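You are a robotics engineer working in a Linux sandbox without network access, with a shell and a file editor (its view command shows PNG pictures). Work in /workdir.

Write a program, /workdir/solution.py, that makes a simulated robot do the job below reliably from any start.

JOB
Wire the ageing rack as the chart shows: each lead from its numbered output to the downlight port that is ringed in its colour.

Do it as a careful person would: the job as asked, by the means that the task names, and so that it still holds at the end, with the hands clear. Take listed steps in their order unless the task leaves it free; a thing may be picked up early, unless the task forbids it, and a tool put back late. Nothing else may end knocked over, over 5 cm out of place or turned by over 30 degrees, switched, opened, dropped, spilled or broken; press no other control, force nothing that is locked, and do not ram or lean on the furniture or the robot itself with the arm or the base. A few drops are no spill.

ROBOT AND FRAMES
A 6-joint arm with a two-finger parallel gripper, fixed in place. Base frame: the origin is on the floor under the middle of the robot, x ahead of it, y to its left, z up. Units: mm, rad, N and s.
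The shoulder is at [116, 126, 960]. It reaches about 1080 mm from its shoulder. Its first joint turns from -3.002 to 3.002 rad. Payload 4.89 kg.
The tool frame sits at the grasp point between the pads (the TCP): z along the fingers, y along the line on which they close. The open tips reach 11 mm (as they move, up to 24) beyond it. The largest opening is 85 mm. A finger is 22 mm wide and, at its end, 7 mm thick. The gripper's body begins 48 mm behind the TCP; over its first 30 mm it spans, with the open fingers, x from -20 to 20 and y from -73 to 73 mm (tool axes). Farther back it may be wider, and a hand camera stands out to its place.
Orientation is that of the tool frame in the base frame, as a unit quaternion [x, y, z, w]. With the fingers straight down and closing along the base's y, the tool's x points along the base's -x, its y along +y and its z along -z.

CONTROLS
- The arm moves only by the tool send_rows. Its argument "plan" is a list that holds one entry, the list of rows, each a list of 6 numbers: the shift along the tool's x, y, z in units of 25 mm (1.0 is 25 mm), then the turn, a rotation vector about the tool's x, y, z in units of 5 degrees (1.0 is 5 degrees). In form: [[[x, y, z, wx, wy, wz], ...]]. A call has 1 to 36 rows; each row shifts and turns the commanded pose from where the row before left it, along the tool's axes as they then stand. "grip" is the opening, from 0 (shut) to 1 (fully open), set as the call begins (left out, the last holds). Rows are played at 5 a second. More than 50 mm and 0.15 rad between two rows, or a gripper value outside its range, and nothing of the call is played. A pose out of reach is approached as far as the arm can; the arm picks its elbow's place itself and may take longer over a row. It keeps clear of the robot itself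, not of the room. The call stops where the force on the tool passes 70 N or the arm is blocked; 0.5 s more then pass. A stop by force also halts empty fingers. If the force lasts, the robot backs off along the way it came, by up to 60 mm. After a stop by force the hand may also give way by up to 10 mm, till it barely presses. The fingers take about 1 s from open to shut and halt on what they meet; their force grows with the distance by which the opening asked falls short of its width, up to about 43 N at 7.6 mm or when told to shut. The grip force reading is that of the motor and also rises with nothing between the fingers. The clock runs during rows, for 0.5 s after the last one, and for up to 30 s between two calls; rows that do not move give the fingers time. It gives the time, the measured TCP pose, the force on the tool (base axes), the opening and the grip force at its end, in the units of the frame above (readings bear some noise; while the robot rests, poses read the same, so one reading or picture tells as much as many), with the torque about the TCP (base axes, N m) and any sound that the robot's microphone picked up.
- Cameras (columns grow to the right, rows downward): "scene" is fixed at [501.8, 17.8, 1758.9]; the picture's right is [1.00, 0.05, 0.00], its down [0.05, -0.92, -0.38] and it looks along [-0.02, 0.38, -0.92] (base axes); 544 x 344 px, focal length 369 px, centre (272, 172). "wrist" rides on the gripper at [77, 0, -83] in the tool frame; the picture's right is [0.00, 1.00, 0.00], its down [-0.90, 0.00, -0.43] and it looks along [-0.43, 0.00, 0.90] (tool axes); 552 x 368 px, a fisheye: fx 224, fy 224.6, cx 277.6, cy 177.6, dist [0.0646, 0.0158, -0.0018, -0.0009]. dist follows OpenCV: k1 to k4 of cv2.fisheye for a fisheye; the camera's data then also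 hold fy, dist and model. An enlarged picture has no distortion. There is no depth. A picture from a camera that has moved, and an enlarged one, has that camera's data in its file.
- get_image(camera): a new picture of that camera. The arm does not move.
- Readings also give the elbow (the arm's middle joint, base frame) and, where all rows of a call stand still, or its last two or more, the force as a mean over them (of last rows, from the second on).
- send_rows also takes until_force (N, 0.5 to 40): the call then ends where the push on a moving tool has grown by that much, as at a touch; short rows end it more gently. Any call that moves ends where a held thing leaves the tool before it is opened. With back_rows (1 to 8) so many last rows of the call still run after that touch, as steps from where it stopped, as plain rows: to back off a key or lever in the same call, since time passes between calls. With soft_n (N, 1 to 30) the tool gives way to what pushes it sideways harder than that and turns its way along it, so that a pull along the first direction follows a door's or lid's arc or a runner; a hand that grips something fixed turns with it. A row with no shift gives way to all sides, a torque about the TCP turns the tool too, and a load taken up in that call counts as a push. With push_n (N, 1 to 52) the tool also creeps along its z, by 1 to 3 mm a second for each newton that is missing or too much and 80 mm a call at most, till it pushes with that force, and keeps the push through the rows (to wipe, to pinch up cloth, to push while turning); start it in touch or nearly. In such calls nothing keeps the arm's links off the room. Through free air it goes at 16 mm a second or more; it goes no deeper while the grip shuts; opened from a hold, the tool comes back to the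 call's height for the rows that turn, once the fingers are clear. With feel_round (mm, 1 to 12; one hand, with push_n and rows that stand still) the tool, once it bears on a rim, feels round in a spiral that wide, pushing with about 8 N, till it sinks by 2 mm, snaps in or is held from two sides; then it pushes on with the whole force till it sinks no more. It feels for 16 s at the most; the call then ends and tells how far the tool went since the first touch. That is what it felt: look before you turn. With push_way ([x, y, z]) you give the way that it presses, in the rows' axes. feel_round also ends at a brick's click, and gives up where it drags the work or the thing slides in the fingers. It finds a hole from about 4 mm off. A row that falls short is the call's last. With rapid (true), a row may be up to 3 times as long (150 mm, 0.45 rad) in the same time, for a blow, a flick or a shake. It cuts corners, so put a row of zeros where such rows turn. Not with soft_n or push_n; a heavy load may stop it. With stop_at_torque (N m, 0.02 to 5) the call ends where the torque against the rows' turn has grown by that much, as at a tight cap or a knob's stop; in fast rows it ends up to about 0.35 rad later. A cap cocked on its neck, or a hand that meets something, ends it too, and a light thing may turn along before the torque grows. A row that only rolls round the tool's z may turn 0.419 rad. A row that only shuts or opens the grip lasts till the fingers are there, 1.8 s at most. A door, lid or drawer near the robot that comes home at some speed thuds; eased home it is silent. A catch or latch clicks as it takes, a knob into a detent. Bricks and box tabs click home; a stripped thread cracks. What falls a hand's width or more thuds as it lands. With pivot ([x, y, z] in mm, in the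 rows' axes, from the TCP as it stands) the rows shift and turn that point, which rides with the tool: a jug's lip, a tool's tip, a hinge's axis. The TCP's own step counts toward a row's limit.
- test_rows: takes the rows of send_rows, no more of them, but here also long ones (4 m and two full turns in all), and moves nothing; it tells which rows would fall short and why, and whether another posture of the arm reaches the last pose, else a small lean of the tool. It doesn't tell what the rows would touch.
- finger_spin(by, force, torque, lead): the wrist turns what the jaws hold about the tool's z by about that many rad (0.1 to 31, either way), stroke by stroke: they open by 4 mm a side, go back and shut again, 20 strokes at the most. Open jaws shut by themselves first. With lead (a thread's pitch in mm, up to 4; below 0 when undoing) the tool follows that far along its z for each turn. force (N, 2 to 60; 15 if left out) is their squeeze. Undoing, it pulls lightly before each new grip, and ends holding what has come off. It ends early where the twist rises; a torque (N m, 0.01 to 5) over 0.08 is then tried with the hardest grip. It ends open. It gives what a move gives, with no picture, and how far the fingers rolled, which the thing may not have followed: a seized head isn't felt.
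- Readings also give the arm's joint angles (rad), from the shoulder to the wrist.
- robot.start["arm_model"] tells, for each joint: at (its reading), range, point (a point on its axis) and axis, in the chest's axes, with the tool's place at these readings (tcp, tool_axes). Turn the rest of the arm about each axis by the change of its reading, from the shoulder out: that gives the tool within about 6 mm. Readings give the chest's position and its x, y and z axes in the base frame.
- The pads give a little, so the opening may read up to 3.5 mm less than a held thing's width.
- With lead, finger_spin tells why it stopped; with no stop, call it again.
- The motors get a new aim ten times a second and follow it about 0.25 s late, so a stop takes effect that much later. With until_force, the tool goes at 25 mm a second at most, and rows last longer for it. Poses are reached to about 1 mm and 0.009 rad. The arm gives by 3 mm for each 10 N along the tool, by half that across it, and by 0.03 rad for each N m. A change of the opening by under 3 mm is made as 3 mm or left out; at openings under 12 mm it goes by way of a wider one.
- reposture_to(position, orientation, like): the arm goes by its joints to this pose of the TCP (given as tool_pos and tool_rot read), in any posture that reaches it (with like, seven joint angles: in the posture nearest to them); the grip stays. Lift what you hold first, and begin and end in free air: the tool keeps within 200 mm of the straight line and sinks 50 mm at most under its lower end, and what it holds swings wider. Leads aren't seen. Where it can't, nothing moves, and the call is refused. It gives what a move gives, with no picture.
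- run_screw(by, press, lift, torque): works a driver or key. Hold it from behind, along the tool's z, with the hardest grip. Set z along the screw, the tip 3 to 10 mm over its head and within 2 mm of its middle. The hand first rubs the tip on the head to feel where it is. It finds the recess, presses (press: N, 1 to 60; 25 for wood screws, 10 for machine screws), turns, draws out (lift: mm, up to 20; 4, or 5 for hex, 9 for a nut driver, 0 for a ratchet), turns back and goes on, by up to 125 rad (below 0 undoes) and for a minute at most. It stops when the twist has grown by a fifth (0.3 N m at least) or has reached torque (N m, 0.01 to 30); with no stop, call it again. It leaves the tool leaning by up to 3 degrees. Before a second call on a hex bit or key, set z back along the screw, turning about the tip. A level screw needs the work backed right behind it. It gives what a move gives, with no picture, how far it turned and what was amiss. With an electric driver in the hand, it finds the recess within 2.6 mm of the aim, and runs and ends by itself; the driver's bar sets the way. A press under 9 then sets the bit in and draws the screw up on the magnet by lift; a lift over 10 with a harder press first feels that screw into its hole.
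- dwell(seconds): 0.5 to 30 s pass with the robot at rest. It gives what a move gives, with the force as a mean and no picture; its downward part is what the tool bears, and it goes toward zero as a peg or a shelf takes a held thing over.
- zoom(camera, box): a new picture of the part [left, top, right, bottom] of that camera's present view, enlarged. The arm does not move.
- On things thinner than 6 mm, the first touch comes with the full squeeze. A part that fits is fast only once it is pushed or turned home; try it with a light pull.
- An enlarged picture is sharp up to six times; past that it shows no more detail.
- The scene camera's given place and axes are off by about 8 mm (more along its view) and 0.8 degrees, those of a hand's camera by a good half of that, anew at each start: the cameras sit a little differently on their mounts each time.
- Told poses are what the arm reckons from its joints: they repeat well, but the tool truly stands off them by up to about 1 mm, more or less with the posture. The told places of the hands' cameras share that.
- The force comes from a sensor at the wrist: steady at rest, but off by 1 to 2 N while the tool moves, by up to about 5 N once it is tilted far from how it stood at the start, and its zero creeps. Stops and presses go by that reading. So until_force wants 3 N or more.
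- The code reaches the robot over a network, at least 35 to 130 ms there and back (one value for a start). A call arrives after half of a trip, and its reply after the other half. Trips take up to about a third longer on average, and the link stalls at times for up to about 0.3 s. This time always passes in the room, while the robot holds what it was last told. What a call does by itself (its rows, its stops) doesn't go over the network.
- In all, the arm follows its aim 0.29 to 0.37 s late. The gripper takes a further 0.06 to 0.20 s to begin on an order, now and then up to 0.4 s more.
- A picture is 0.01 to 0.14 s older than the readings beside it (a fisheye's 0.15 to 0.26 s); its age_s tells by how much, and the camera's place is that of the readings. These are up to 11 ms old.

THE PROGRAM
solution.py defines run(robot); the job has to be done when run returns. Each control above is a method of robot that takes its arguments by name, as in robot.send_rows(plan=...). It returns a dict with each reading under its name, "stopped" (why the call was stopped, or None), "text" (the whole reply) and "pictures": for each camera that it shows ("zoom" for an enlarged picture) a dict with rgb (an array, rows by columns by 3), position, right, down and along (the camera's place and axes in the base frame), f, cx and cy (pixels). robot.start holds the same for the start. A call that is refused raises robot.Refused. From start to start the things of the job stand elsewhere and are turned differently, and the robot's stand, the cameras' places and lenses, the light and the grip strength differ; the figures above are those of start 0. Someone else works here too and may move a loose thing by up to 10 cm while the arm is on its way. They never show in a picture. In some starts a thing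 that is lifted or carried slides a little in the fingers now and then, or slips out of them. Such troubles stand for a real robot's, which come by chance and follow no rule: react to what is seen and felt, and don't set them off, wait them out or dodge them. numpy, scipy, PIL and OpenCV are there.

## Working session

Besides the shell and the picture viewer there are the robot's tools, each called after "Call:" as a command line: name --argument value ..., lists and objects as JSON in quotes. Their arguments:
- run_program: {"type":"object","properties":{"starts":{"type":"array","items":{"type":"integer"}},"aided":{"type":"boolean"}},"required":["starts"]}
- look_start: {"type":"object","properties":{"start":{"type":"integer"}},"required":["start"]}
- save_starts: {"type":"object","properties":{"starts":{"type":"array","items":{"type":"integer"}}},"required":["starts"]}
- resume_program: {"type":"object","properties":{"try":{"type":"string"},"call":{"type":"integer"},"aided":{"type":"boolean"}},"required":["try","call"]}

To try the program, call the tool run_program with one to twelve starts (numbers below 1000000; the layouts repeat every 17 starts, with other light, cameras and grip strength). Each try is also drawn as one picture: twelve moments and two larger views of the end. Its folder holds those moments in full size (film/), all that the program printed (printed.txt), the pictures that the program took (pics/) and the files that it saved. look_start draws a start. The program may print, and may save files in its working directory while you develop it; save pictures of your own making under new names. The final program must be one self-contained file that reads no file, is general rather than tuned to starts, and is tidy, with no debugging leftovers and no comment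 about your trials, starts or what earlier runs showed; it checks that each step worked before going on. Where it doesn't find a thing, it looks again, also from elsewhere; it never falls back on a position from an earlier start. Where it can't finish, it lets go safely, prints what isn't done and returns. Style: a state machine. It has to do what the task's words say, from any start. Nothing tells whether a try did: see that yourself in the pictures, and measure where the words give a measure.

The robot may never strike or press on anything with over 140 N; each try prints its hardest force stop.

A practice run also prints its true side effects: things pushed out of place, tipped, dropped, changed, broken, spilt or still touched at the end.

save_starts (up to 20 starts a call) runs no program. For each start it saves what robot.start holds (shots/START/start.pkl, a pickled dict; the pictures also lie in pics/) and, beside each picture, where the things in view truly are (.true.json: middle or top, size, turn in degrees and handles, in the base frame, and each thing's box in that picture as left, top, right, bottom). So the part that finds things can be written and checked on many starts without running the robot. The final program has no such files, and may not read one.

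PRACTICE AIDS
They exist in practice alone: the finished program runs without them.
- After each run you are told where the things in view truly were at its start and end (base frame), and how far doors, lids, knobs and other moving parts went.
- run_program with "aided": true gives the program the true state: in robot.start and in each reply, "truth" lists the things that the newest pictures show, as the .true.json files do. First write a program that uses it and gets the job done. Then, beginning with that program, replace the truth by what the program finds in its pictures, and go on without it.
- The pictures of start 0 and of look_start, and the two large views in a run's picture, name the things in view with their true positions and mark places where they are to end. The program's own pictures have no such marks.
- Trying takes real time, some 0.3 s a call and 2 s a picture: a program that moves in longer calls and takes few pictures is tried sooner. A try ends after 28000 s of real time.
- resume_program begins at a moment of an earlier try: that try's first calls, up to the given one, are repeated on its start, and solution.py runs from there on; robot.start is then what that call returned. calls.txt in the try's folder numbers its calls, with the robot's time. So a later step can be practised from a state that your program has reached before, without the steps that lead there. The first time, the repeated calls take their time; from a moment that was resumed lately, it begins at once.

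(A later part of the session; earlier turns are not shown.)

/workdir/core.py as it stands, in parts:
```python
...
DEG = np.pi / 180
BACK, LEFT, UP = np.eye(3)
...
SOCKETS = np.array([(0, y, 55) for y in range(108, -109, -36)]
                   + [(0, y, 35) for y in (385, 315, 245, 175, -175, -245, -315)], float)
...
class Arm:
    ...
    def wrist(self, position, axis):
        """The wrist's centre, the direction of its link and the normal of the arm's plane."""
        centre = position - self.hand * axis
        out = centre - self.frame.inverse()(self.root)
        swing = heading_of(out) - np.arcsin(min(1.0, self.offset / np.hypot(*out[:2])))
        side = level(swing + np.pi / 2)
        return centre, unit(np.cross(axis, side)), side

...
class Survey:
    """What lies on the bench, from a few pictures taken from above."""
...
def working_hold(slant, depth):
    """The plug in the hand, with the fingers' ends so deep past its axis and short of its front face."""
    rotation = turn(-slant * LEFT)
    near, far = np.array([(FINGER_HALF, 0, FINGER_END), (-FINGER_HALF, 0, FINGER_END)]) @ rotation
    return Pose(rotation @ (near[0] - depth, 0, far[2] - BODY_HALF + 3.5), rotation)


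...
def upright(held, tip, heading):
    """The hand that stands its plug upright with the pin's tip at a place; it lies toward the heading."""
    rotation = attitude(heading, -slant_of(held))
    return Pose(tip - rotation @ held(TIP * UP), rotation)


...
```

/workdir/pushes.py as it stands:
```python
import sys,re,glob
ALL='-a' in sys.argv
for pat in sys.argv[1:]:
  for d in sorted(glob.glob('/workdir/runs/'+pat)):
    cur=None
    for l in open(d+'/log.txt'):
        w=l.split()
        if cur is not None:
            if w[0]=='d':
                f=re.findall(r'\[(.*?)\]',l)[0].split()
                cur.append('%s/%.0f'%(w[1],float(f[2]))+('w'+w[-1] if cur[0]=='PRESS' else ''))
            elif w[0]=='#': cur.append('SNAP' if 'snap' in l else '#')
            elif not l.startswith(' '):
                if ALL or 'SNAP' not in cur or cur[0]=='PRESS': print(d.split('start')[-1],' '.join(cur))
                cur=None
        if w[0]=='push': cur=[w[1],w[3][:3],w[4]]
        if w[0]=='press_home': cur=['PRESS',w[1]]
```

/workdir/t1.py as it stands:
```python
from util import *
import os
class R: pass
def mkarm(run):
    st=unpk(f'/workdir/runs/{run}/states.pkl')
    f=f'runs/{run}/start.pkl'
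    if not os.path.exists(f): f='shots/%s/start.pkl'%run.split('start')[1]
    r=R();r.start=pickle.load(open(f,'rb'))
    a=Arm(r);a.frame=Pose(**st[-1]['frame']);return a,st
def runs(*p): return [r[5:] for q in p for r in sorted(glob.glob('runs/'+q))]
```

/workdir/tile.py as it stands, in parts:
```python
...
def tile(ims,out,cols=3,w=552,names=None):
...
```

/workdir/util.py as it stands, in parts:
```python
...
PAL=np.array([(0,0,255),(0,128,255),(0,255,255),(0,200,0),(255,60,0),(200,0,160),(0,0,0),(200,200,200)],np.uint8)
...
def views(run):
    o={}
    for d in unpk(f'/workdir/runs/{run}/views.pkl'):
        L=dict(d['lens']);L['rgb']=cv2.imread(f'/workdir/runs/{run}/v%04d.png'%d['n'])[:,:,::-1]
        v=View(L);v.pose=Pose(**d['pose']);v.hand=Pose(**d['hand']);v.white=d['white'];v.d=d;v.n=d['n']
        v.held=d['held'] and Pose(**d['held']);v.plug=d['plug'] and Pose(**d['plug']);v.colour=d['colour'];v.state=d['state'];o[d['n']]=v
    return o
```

View /workdir/pics/u.png

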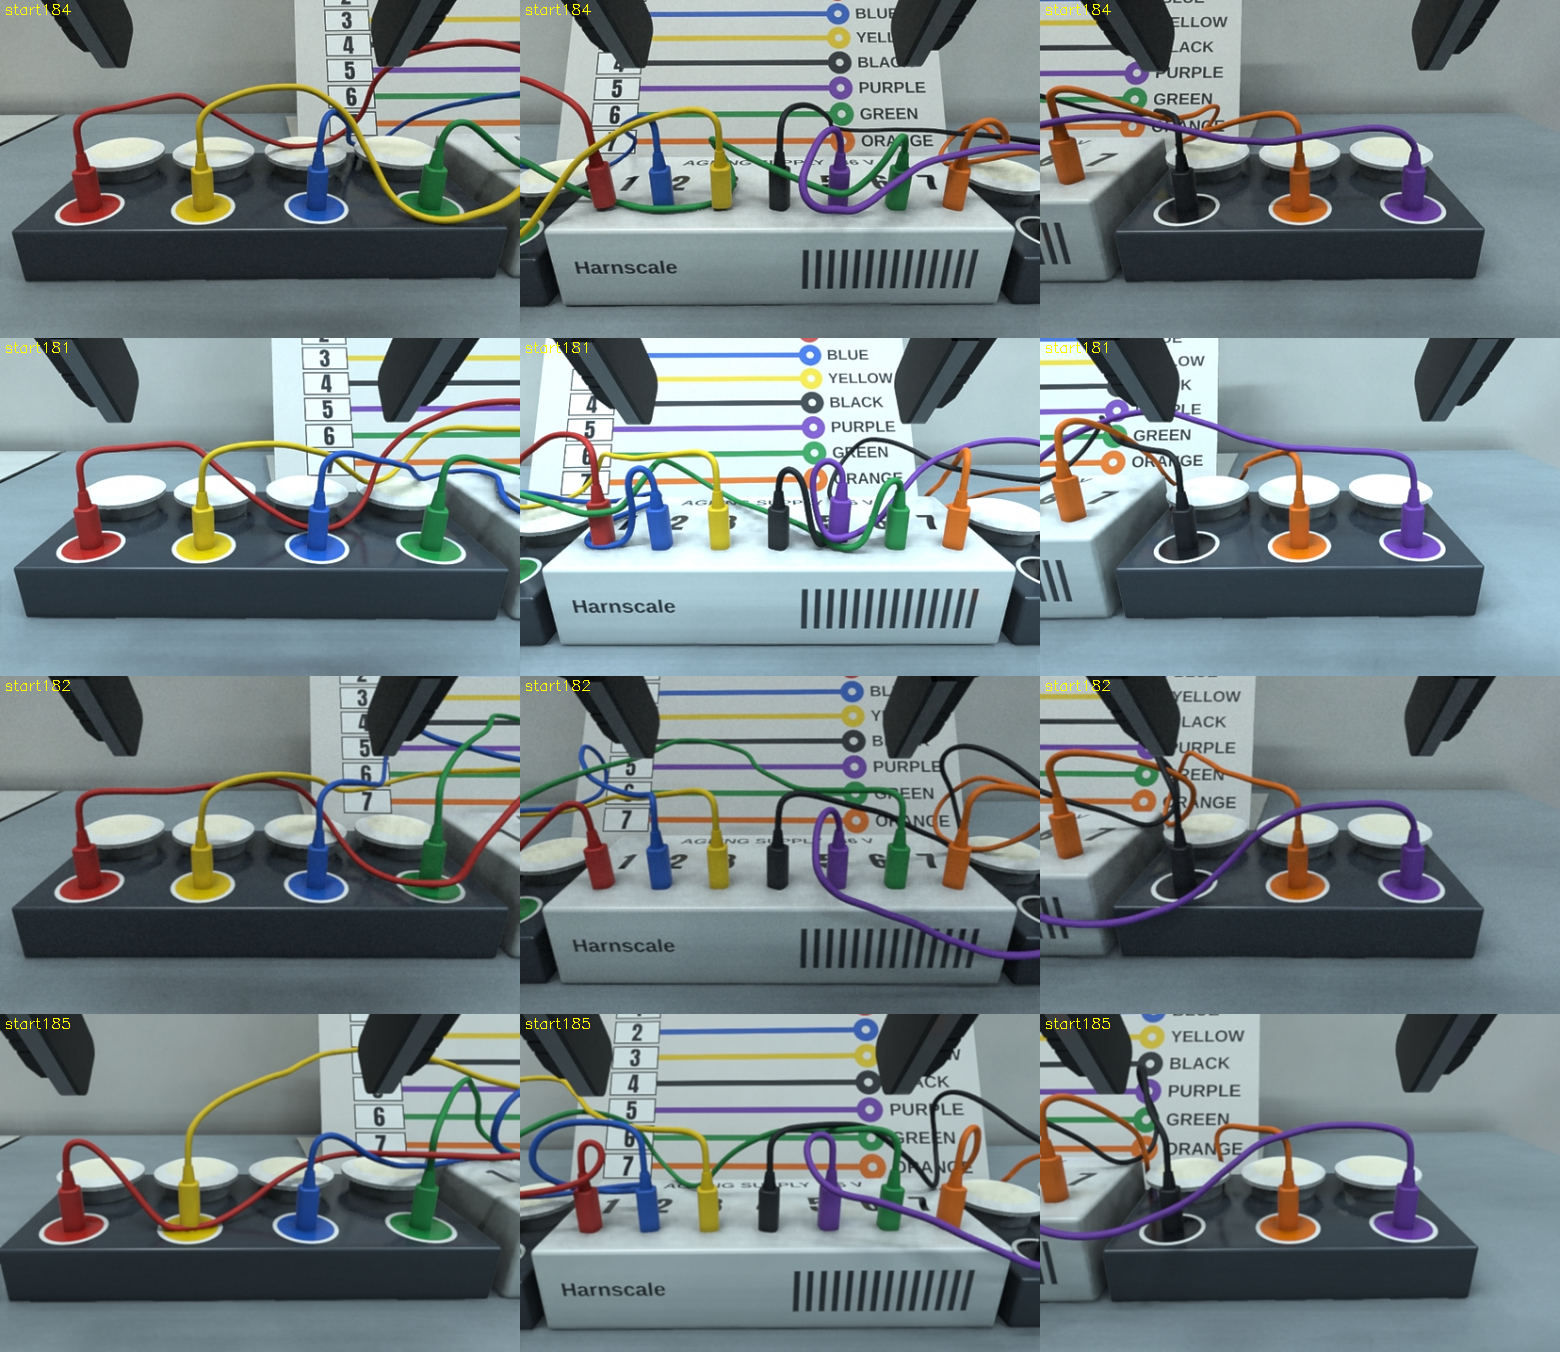

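```bash
cd /workdir && python pushes.py '012*' '011*' '010*' | cut -c1-170; python pushes.py 012_start171 012_start183 -a | cut -c1-120 | head -22; cat > t2.py <<'E'
from t1 import *
print({str(sorted(mkarm(r)[1][-1]['wiring'].items())) for r in runs('012*','009*')})
E
python t2.py
```

```text
171 n=487 yel 8 2.5/7 4.0/12 5.2/18 6.8/23 10.3/23 13.5/26 13.5/2
171 PRESS n=495 5.3/3w7.9 5.8/11w7.9 5.9/18w6.5 SNAP 8.2/20w6.5 9.3/26w6.5
175 n=72 ora 6 2.4/4 3.9/10 4.8/15 5.7/20 11.0/21 11.1/-1
175 PRESS n=79 5.2/-0w7.7 5.6/6w7.7 6.1/13w8.0 SNAP 9.3/16w6.8 9.3/23w6.8
178 n=73 bla 11 0.3/1 0.2/1 -0.4/1 -1.4/1 -1.9/1 -3.0/1 -4.0/1 # -6.7/1 -6.2/1 -6.8/1 -7.2/1 -7.9/1 -7.9/1
178 n=91 bla 11 1.7/9 5.4/10 6.0/10 6.1/9 6.1/8 6.1/-3 6.0/-2 # 5.7/2 5.7/-7 4.1/-4 0.2/1 # -0.6/2 -0.6/2
178 n=110 bla 11 0.3/11 0.4/14 0.3/5
178 n=119 bla 11 3.0/6 5.5/10 7.8/10 8.0/8 8.0/7 7.9/2 7.4/-1 # 6.0/6 5.3/-4 0.3/1 -0.2/1 # -0.4/1 -0.4/1
178 n=138 bla 11 0.2/11 0.2/15 0.2/4
178 n=146 bla 11 2.7/7 4.4/11 5.3/12 5.3/11 5.3/10 5.2/5 # 3.9/3 -0.4/1 -0.9/1 -2.1/1 -2.6/1 -3.1/2 -3.1/2
179 n=39 ora 12 0.4/16 0.5/21 0.4/9
179 n=50 ora 12 2.3/11 4.0/16 5.2/23 7.2/26 11.3/27 11.4/6
179 PRESS n=57 5.2/7w8.1 5.7/13w7.8 6.0/21w8.4 SNAP 8.8/7w6.8 8.7/14w6.8
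181 n=358 red 0 2.4/7 4.3/12 5.6/18 6.8/23 7.6/30 8.5/36 9.3/42 9.8/49
181 n=497 pur 4 2.3/8 4.0/13 4.7/18 5.4/25 6.2/32 6.5/38 7.8/46 8.5/52
181 PRESS n=520 5.7/2w6.4 6.1/8w6.4 6.3/17w6.4 8.0/21w6.4 8.1/29w6.4 8.2/36w6.4 SNAP 9.4/42w6.9 18.7/35w10.3
181 PRESS n=548 # 2.1/8w7.6 8.8/4w7.1 11.5/7w7.6 11.5/4w7.6
181 n=625 pur 4 2.1/6 4.1/12 5.0/17 5.9/24 6.9/29 10.4/31 13.0/36 12.7/2
181 PRESS n=634 1.8/9w6.4 4.1/13w6.4 6.8/15w6.9 7.1/22w6.9 7.3/31w7.1 7.4/39w7.1 7.2/46w7.1 7.3/53w7.1 6.9/3w6.9
182 n=460 gre 10 2.4/8 3.8/13 5.2/21 7.9/23 9.2/28 10.0/35 10.3/44 10.5/54
183 n=104 ora 12 1.7/9 3.9/13 5.6/21 8.6/23 12.8/22 12.9/5
183 PRESS n=110 5.5/3w8.0 5.8/12w7.6 5.9/20w7.6 SNAP 10.0/22w8.4 10.1/31w7.6
183 n=199 bla 3 1.8/7 4.1/13 5.0/20 7.9/22 12.3/23 12.2/-0
183 PRESS n=206 5.1/3w8.0 5.6/9w8.0 14.5/2w12.0 14.5/2w12.0
183 n=359 red 7 1.9/10 4.1/14 5.2/19 7.4/22 11.7/23 11.7/4
183 PRESS n=366 5.4/2w7.6 5.9/10w7.6 6.1/18w8.0 6.1/26w8.4 SNAP 25.2/1w12.0 25.3/6w12.0
183 n=501 pur 4 1.5/8 4.2/12 5.7/18 7.8/22 11.0/24 11.2/2
183 PRESS n=508 #
184 n=333 red 0 3.6/7 5.5/12 6.8/18 8.1/24 12.5/24 12.3/5
184 PRESS n=339 5.6/4w8.0 6.0/13w7.6 6.5/21w7.6 7.7/28w7.6 SNAP 9.0/34w7.6 9.2/42w7.6
184 n=377 yel 2 1.9/10 4.3/13 5.6/19 8.5/24 12.1/24 12.2/6
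184 PRESS n=383 6.2/6w7.6 6.6/14w8.0 6.8/22w8.4 SNAP 8.5/27w8.0 9.3/36w8.0
185 n=423 yel 8 2.2/6 3.6/11 4.9/16 5.9/21 6.9/27 9.9/31 10.3/36 10.6/43 10.8/49
185 PRESS n=515 5.7/2w7.2 7.2/8w7.2 7.3/14w7.2 7.5/21w7.2 7.3/28w7.7 SNAP 14.5/24w10.9 14.7/31w10.9
186 n=476 gre 10 2.2/6 5.3/8 6.3/14 7.4/20 9.1/24 10.9/29 11.3/37 11.4/-1
186 PRESS n=485 5.5/-1w7.7 7.3/5w8.0 7.6/12w8.4 8.4/19w8.4 8.4/26w5.9 8.5/34w5.9 8.5/41w5.9 SNAP 9.0/49w5.9
5 n=537 gre 5 2.1/6 3.8/10 4.7/16 6.8/21 11.9/21 11.8/0
5 PRESS n=544 5.1/3w6.3 5.4/9w6.3 5.7/18w6.3 SNAP 9.9/18w6.3 10.0/25w6.3
5 n=601 gre 5 2.4/6 3.9/11 5.0/17 6.8/21 11.7/21 11.8/1
5 PRESS n=608 6.0/1w8.0 6.3/7w8.4 6.5/13w8.4 6.0/22w5.6 6.1/29w5.6 SNAP 9.7/33w5.6 9.8/41w5.6
171 n=39 ora 6 1.9/9 4.9/11 SNAP 9.7/11 9.8/19
171 n=70 ora 12 2.4/7 4.0/13 5.4/20 SNAP 10.1/19 11.7/24
171 n=103 blu 9 2.2/8 4.5/12 5.6/16 SNAP 9.8/18 9.8/24
171 n=136 blu 1 2.2/9 3.9/14 5.3/20 SNAP 9.9/20 10.1/27
171 n=170 bla 3 2.6/8 4.1/12 5.6/19 SNAP 9.8/19 10.8/24
171 n=203 bla 11 3.2/8 4.9/12 5.7/19 SNAP 10.0/19 12.9/23
171 n=237 red 0 3.3/6 5.4/11 SNAP 9.5/10 9.7/17
171 n=270 gre 5 3.8/6 5.8/10 SNAP 10.0/11 10.1/20
171 n=301 red 7 2.1/9 4.3/13 5.5/19 SNAP 10.3/17 10.6/24
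171 n=391 gre 5 3.8/7 5.5/11 SNAP 10.1/12 10.1/19
171 n=423 gre 10 3.5/6 5.1/11 8.0/14 SNAP 9.9/18 11.4/23
171 n=456 yel 2 3.4/7 5.5/12 SNAP 8.7/14 9.9/18
171 n=487 yel 8 2.5/7 4.0/12 5.2/18 6.8/23 10.3/23 13.5/26 13.5/2
171 PRESS n=495 5.3/3w7.9 5.8/11w7.9 5.9/18w6.5 SNAP 8.2/20w6.5 9.3/26w6.5
171 n=533 pur 4 2.6/9 4.6/14 6.0/19 SNAP 10.0/20 12.5/24
171 n=565 pur 13 2.8/6 4.4/10 5.8/17 SNAP 9.5/17 10.4/25
183 n=40 blu 1 3.8/7 5.3/11 SNAP 8.8/12 9.9/20
183 n=71 blu 9 3.8/6 5.2/11 SNAP 9.6/11 10.2/18
183 n=104 ora 12 1.7/9 3.9/13 5.6/21 8.6/23 12.8/22 12.9/5
183 PRESS n=110 5.5/3w8.0 5.8/12w7.6 5.9/20w7.6 SNAP 10.0/22w8.4 10.1/31w7.6
183 n=165 ora 6 2.6/7 4.4/13 5.7/17 SNAP 10.8/17 12.5/23
183 n=199 bla 3 1.8/7 4.1/13 5.0/20 7.9/22 12.3/23 12.2/-0
{'[(0, (0, 7)), (1, (6, 12)), (2, (2, 8)), (3, (5, 10)), (4, (1, 9)), (5, (4, 13)), (6, (3, 11))]'}Traceback (most recent call last):
  File "/workdir/pushes.py", line 6, in <module>
    for l in open(d+'/log.txt'):
             ~~~~^^^^^^^^^^^^^^
FileNotFoundError: [Errno 2] No such file or directory: '/workdir/runs/010_start5/log.txt'
```

```bash
cd /workdir && cp -r src src_012 && cat > t2.py <<'E'
from t1 import *
ims=[];names=[]
for r,n,c in (('171',252,0),('174',122,4),('175',131,6),('175',166,4),('176',55,6),('176',22,4),('174',22,0)):
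    V=views('012_start'+r)
    vs=[v for v in V.values() if v.state=='survey' and abs(v.n-n)<9][:3]
    S=Survey(vs)
    ims.append(cv2.resize(PAL[S.labels],None,fx=2,fy=2,interpolation=0));names.append(r)
tile(ims[:2]+ims[3:5],'pics/t.png',1,1570,names[:2]+names[3:5])
a,st=mkarm('012_start178')
for sl in (52,55,58,61,64,67):
    h=upright(working_hold(sl*DEG,5.3),SOCKETS[11]-10*UP,np.pi)
    c,l,s=a.wrist(h.p,h.axis);print(sl,c[2],(c-a.link*l)[2])
E
python t2.py
```

```text
52 211.1699244808816 134.3801153892552
55 200.30173595355888 120.25871671593852
58 188.99006011468825 105.89013968795267
61 177.26590148147923 91.31877279295011
64 165.16139515780887 76.59066496544638
67 152.70971875413665 61.75322237501119
```

View /workdir/pics/t.png

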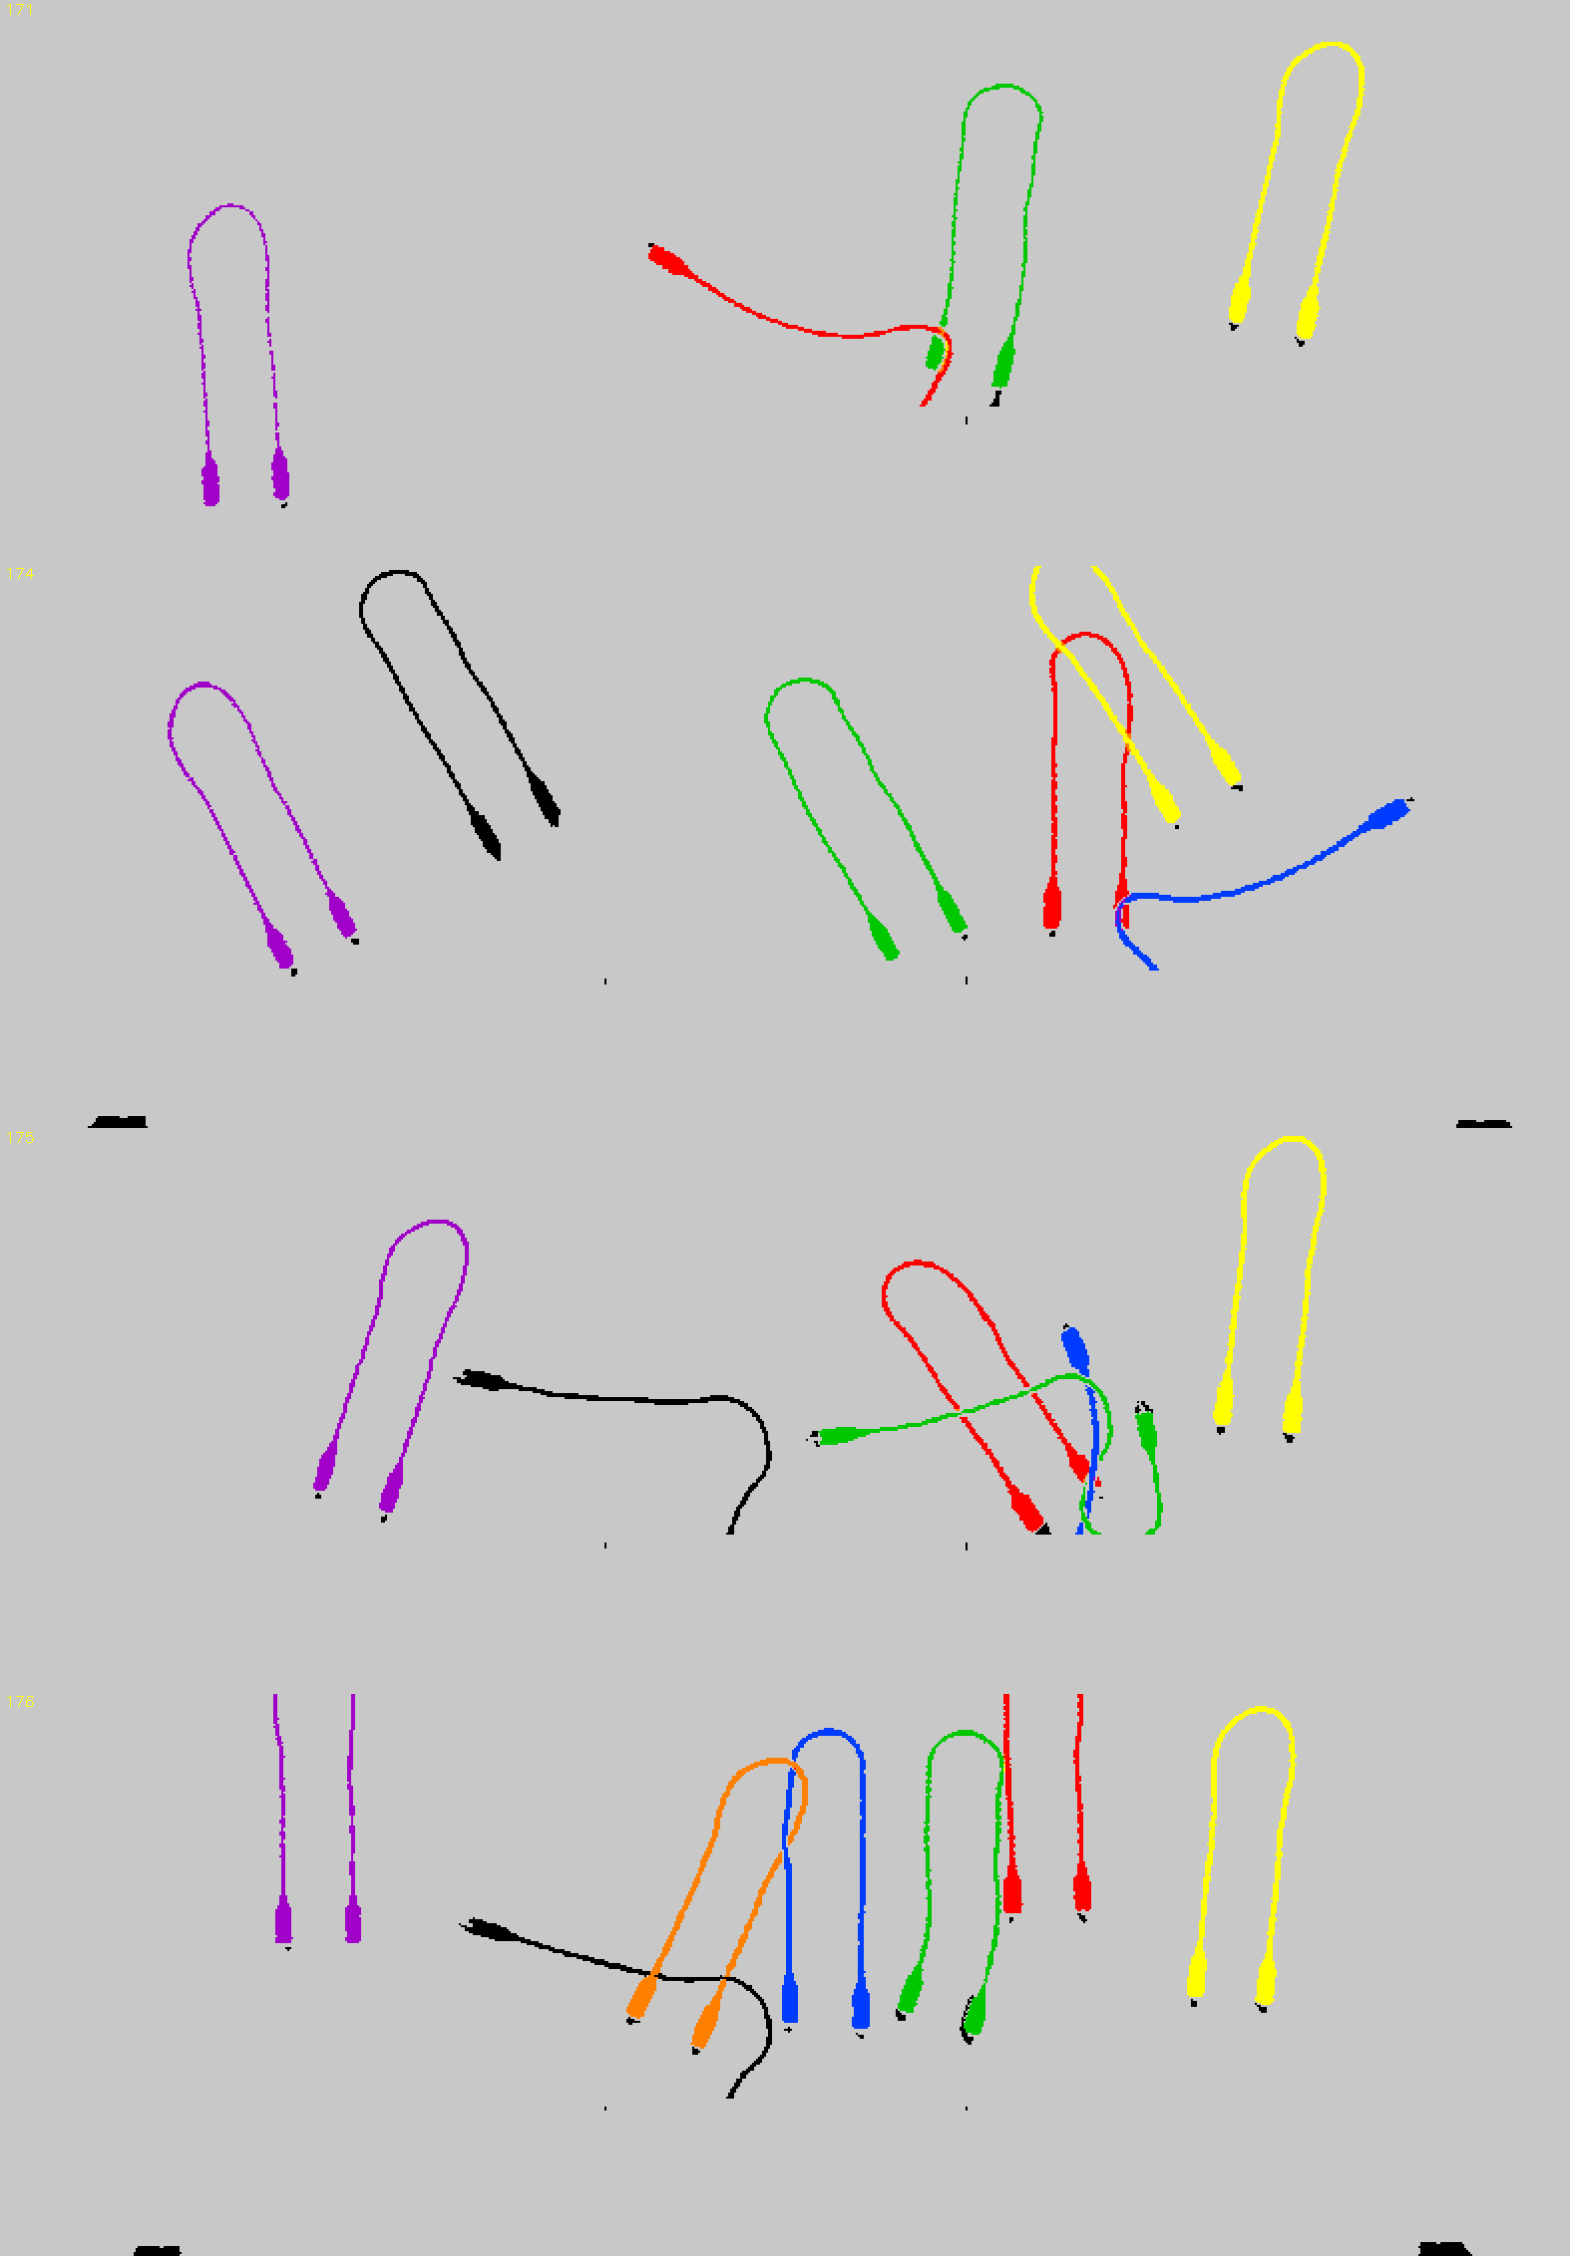

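```bash
cd /workdir && cat > t2.py <<'E'
import re,glob,numpy as np
Z={0:[],1:[]}
for d in glob.glob('runs/012*'):
    for l in open(d+'/log.txt'):
        if l.startswith('locate'): b='black' in l
        m=re.match(r'   fit \[\d+, \d+\] \[(.*?)\] h\S+ p(\S+) .* err \[(.*?)\]',l)
        if m: Z[b].append([float(m[1].split()[2]),float(m[2])]+[float(x) for x in m[3].split()])
for b in Z: print(b,len(Z[b]));print(np.percentile(Z[b],[0,5,50,95,100],axis=0).round(1))
E
python t2.py; sed -n 1,121p src/30_rack.py | grep -n "def " 
```

```text
0 106
[[  3.6 -46.5  -3.3  -1.6  -2. ]
 [  4.8 -32.2  -1.6  -1.2  -1.6]
 [  6.2  -1.1  -0.3   0.1  -0.3]
 [ 15.2   2.    2.    1.5   0.8]
 [ 20.6   7.9   6.6   2.8   1.4]]
1 27
[[  2.  -29.6  -4.1  -1.5  -1.2]
 [  3.5 -21.2  -2.9  -1.4  -1.1]
 [  6.2  -1.6  -0.2  -0.3  -0.5]
 [ 10.    0.3   1.3   0.7   0.6]
 [ 12.4   3.3   1.8   0.8   0.8]]
3:def rack_pose(numbers):
7:def rack_pattern():
15:def find_rack(view):
61:def find_socket(view, socket, search):
85:def calibrate(eye, views, search):
93:    def misfit(numbers):
107:def ring_colours(views, white):
```

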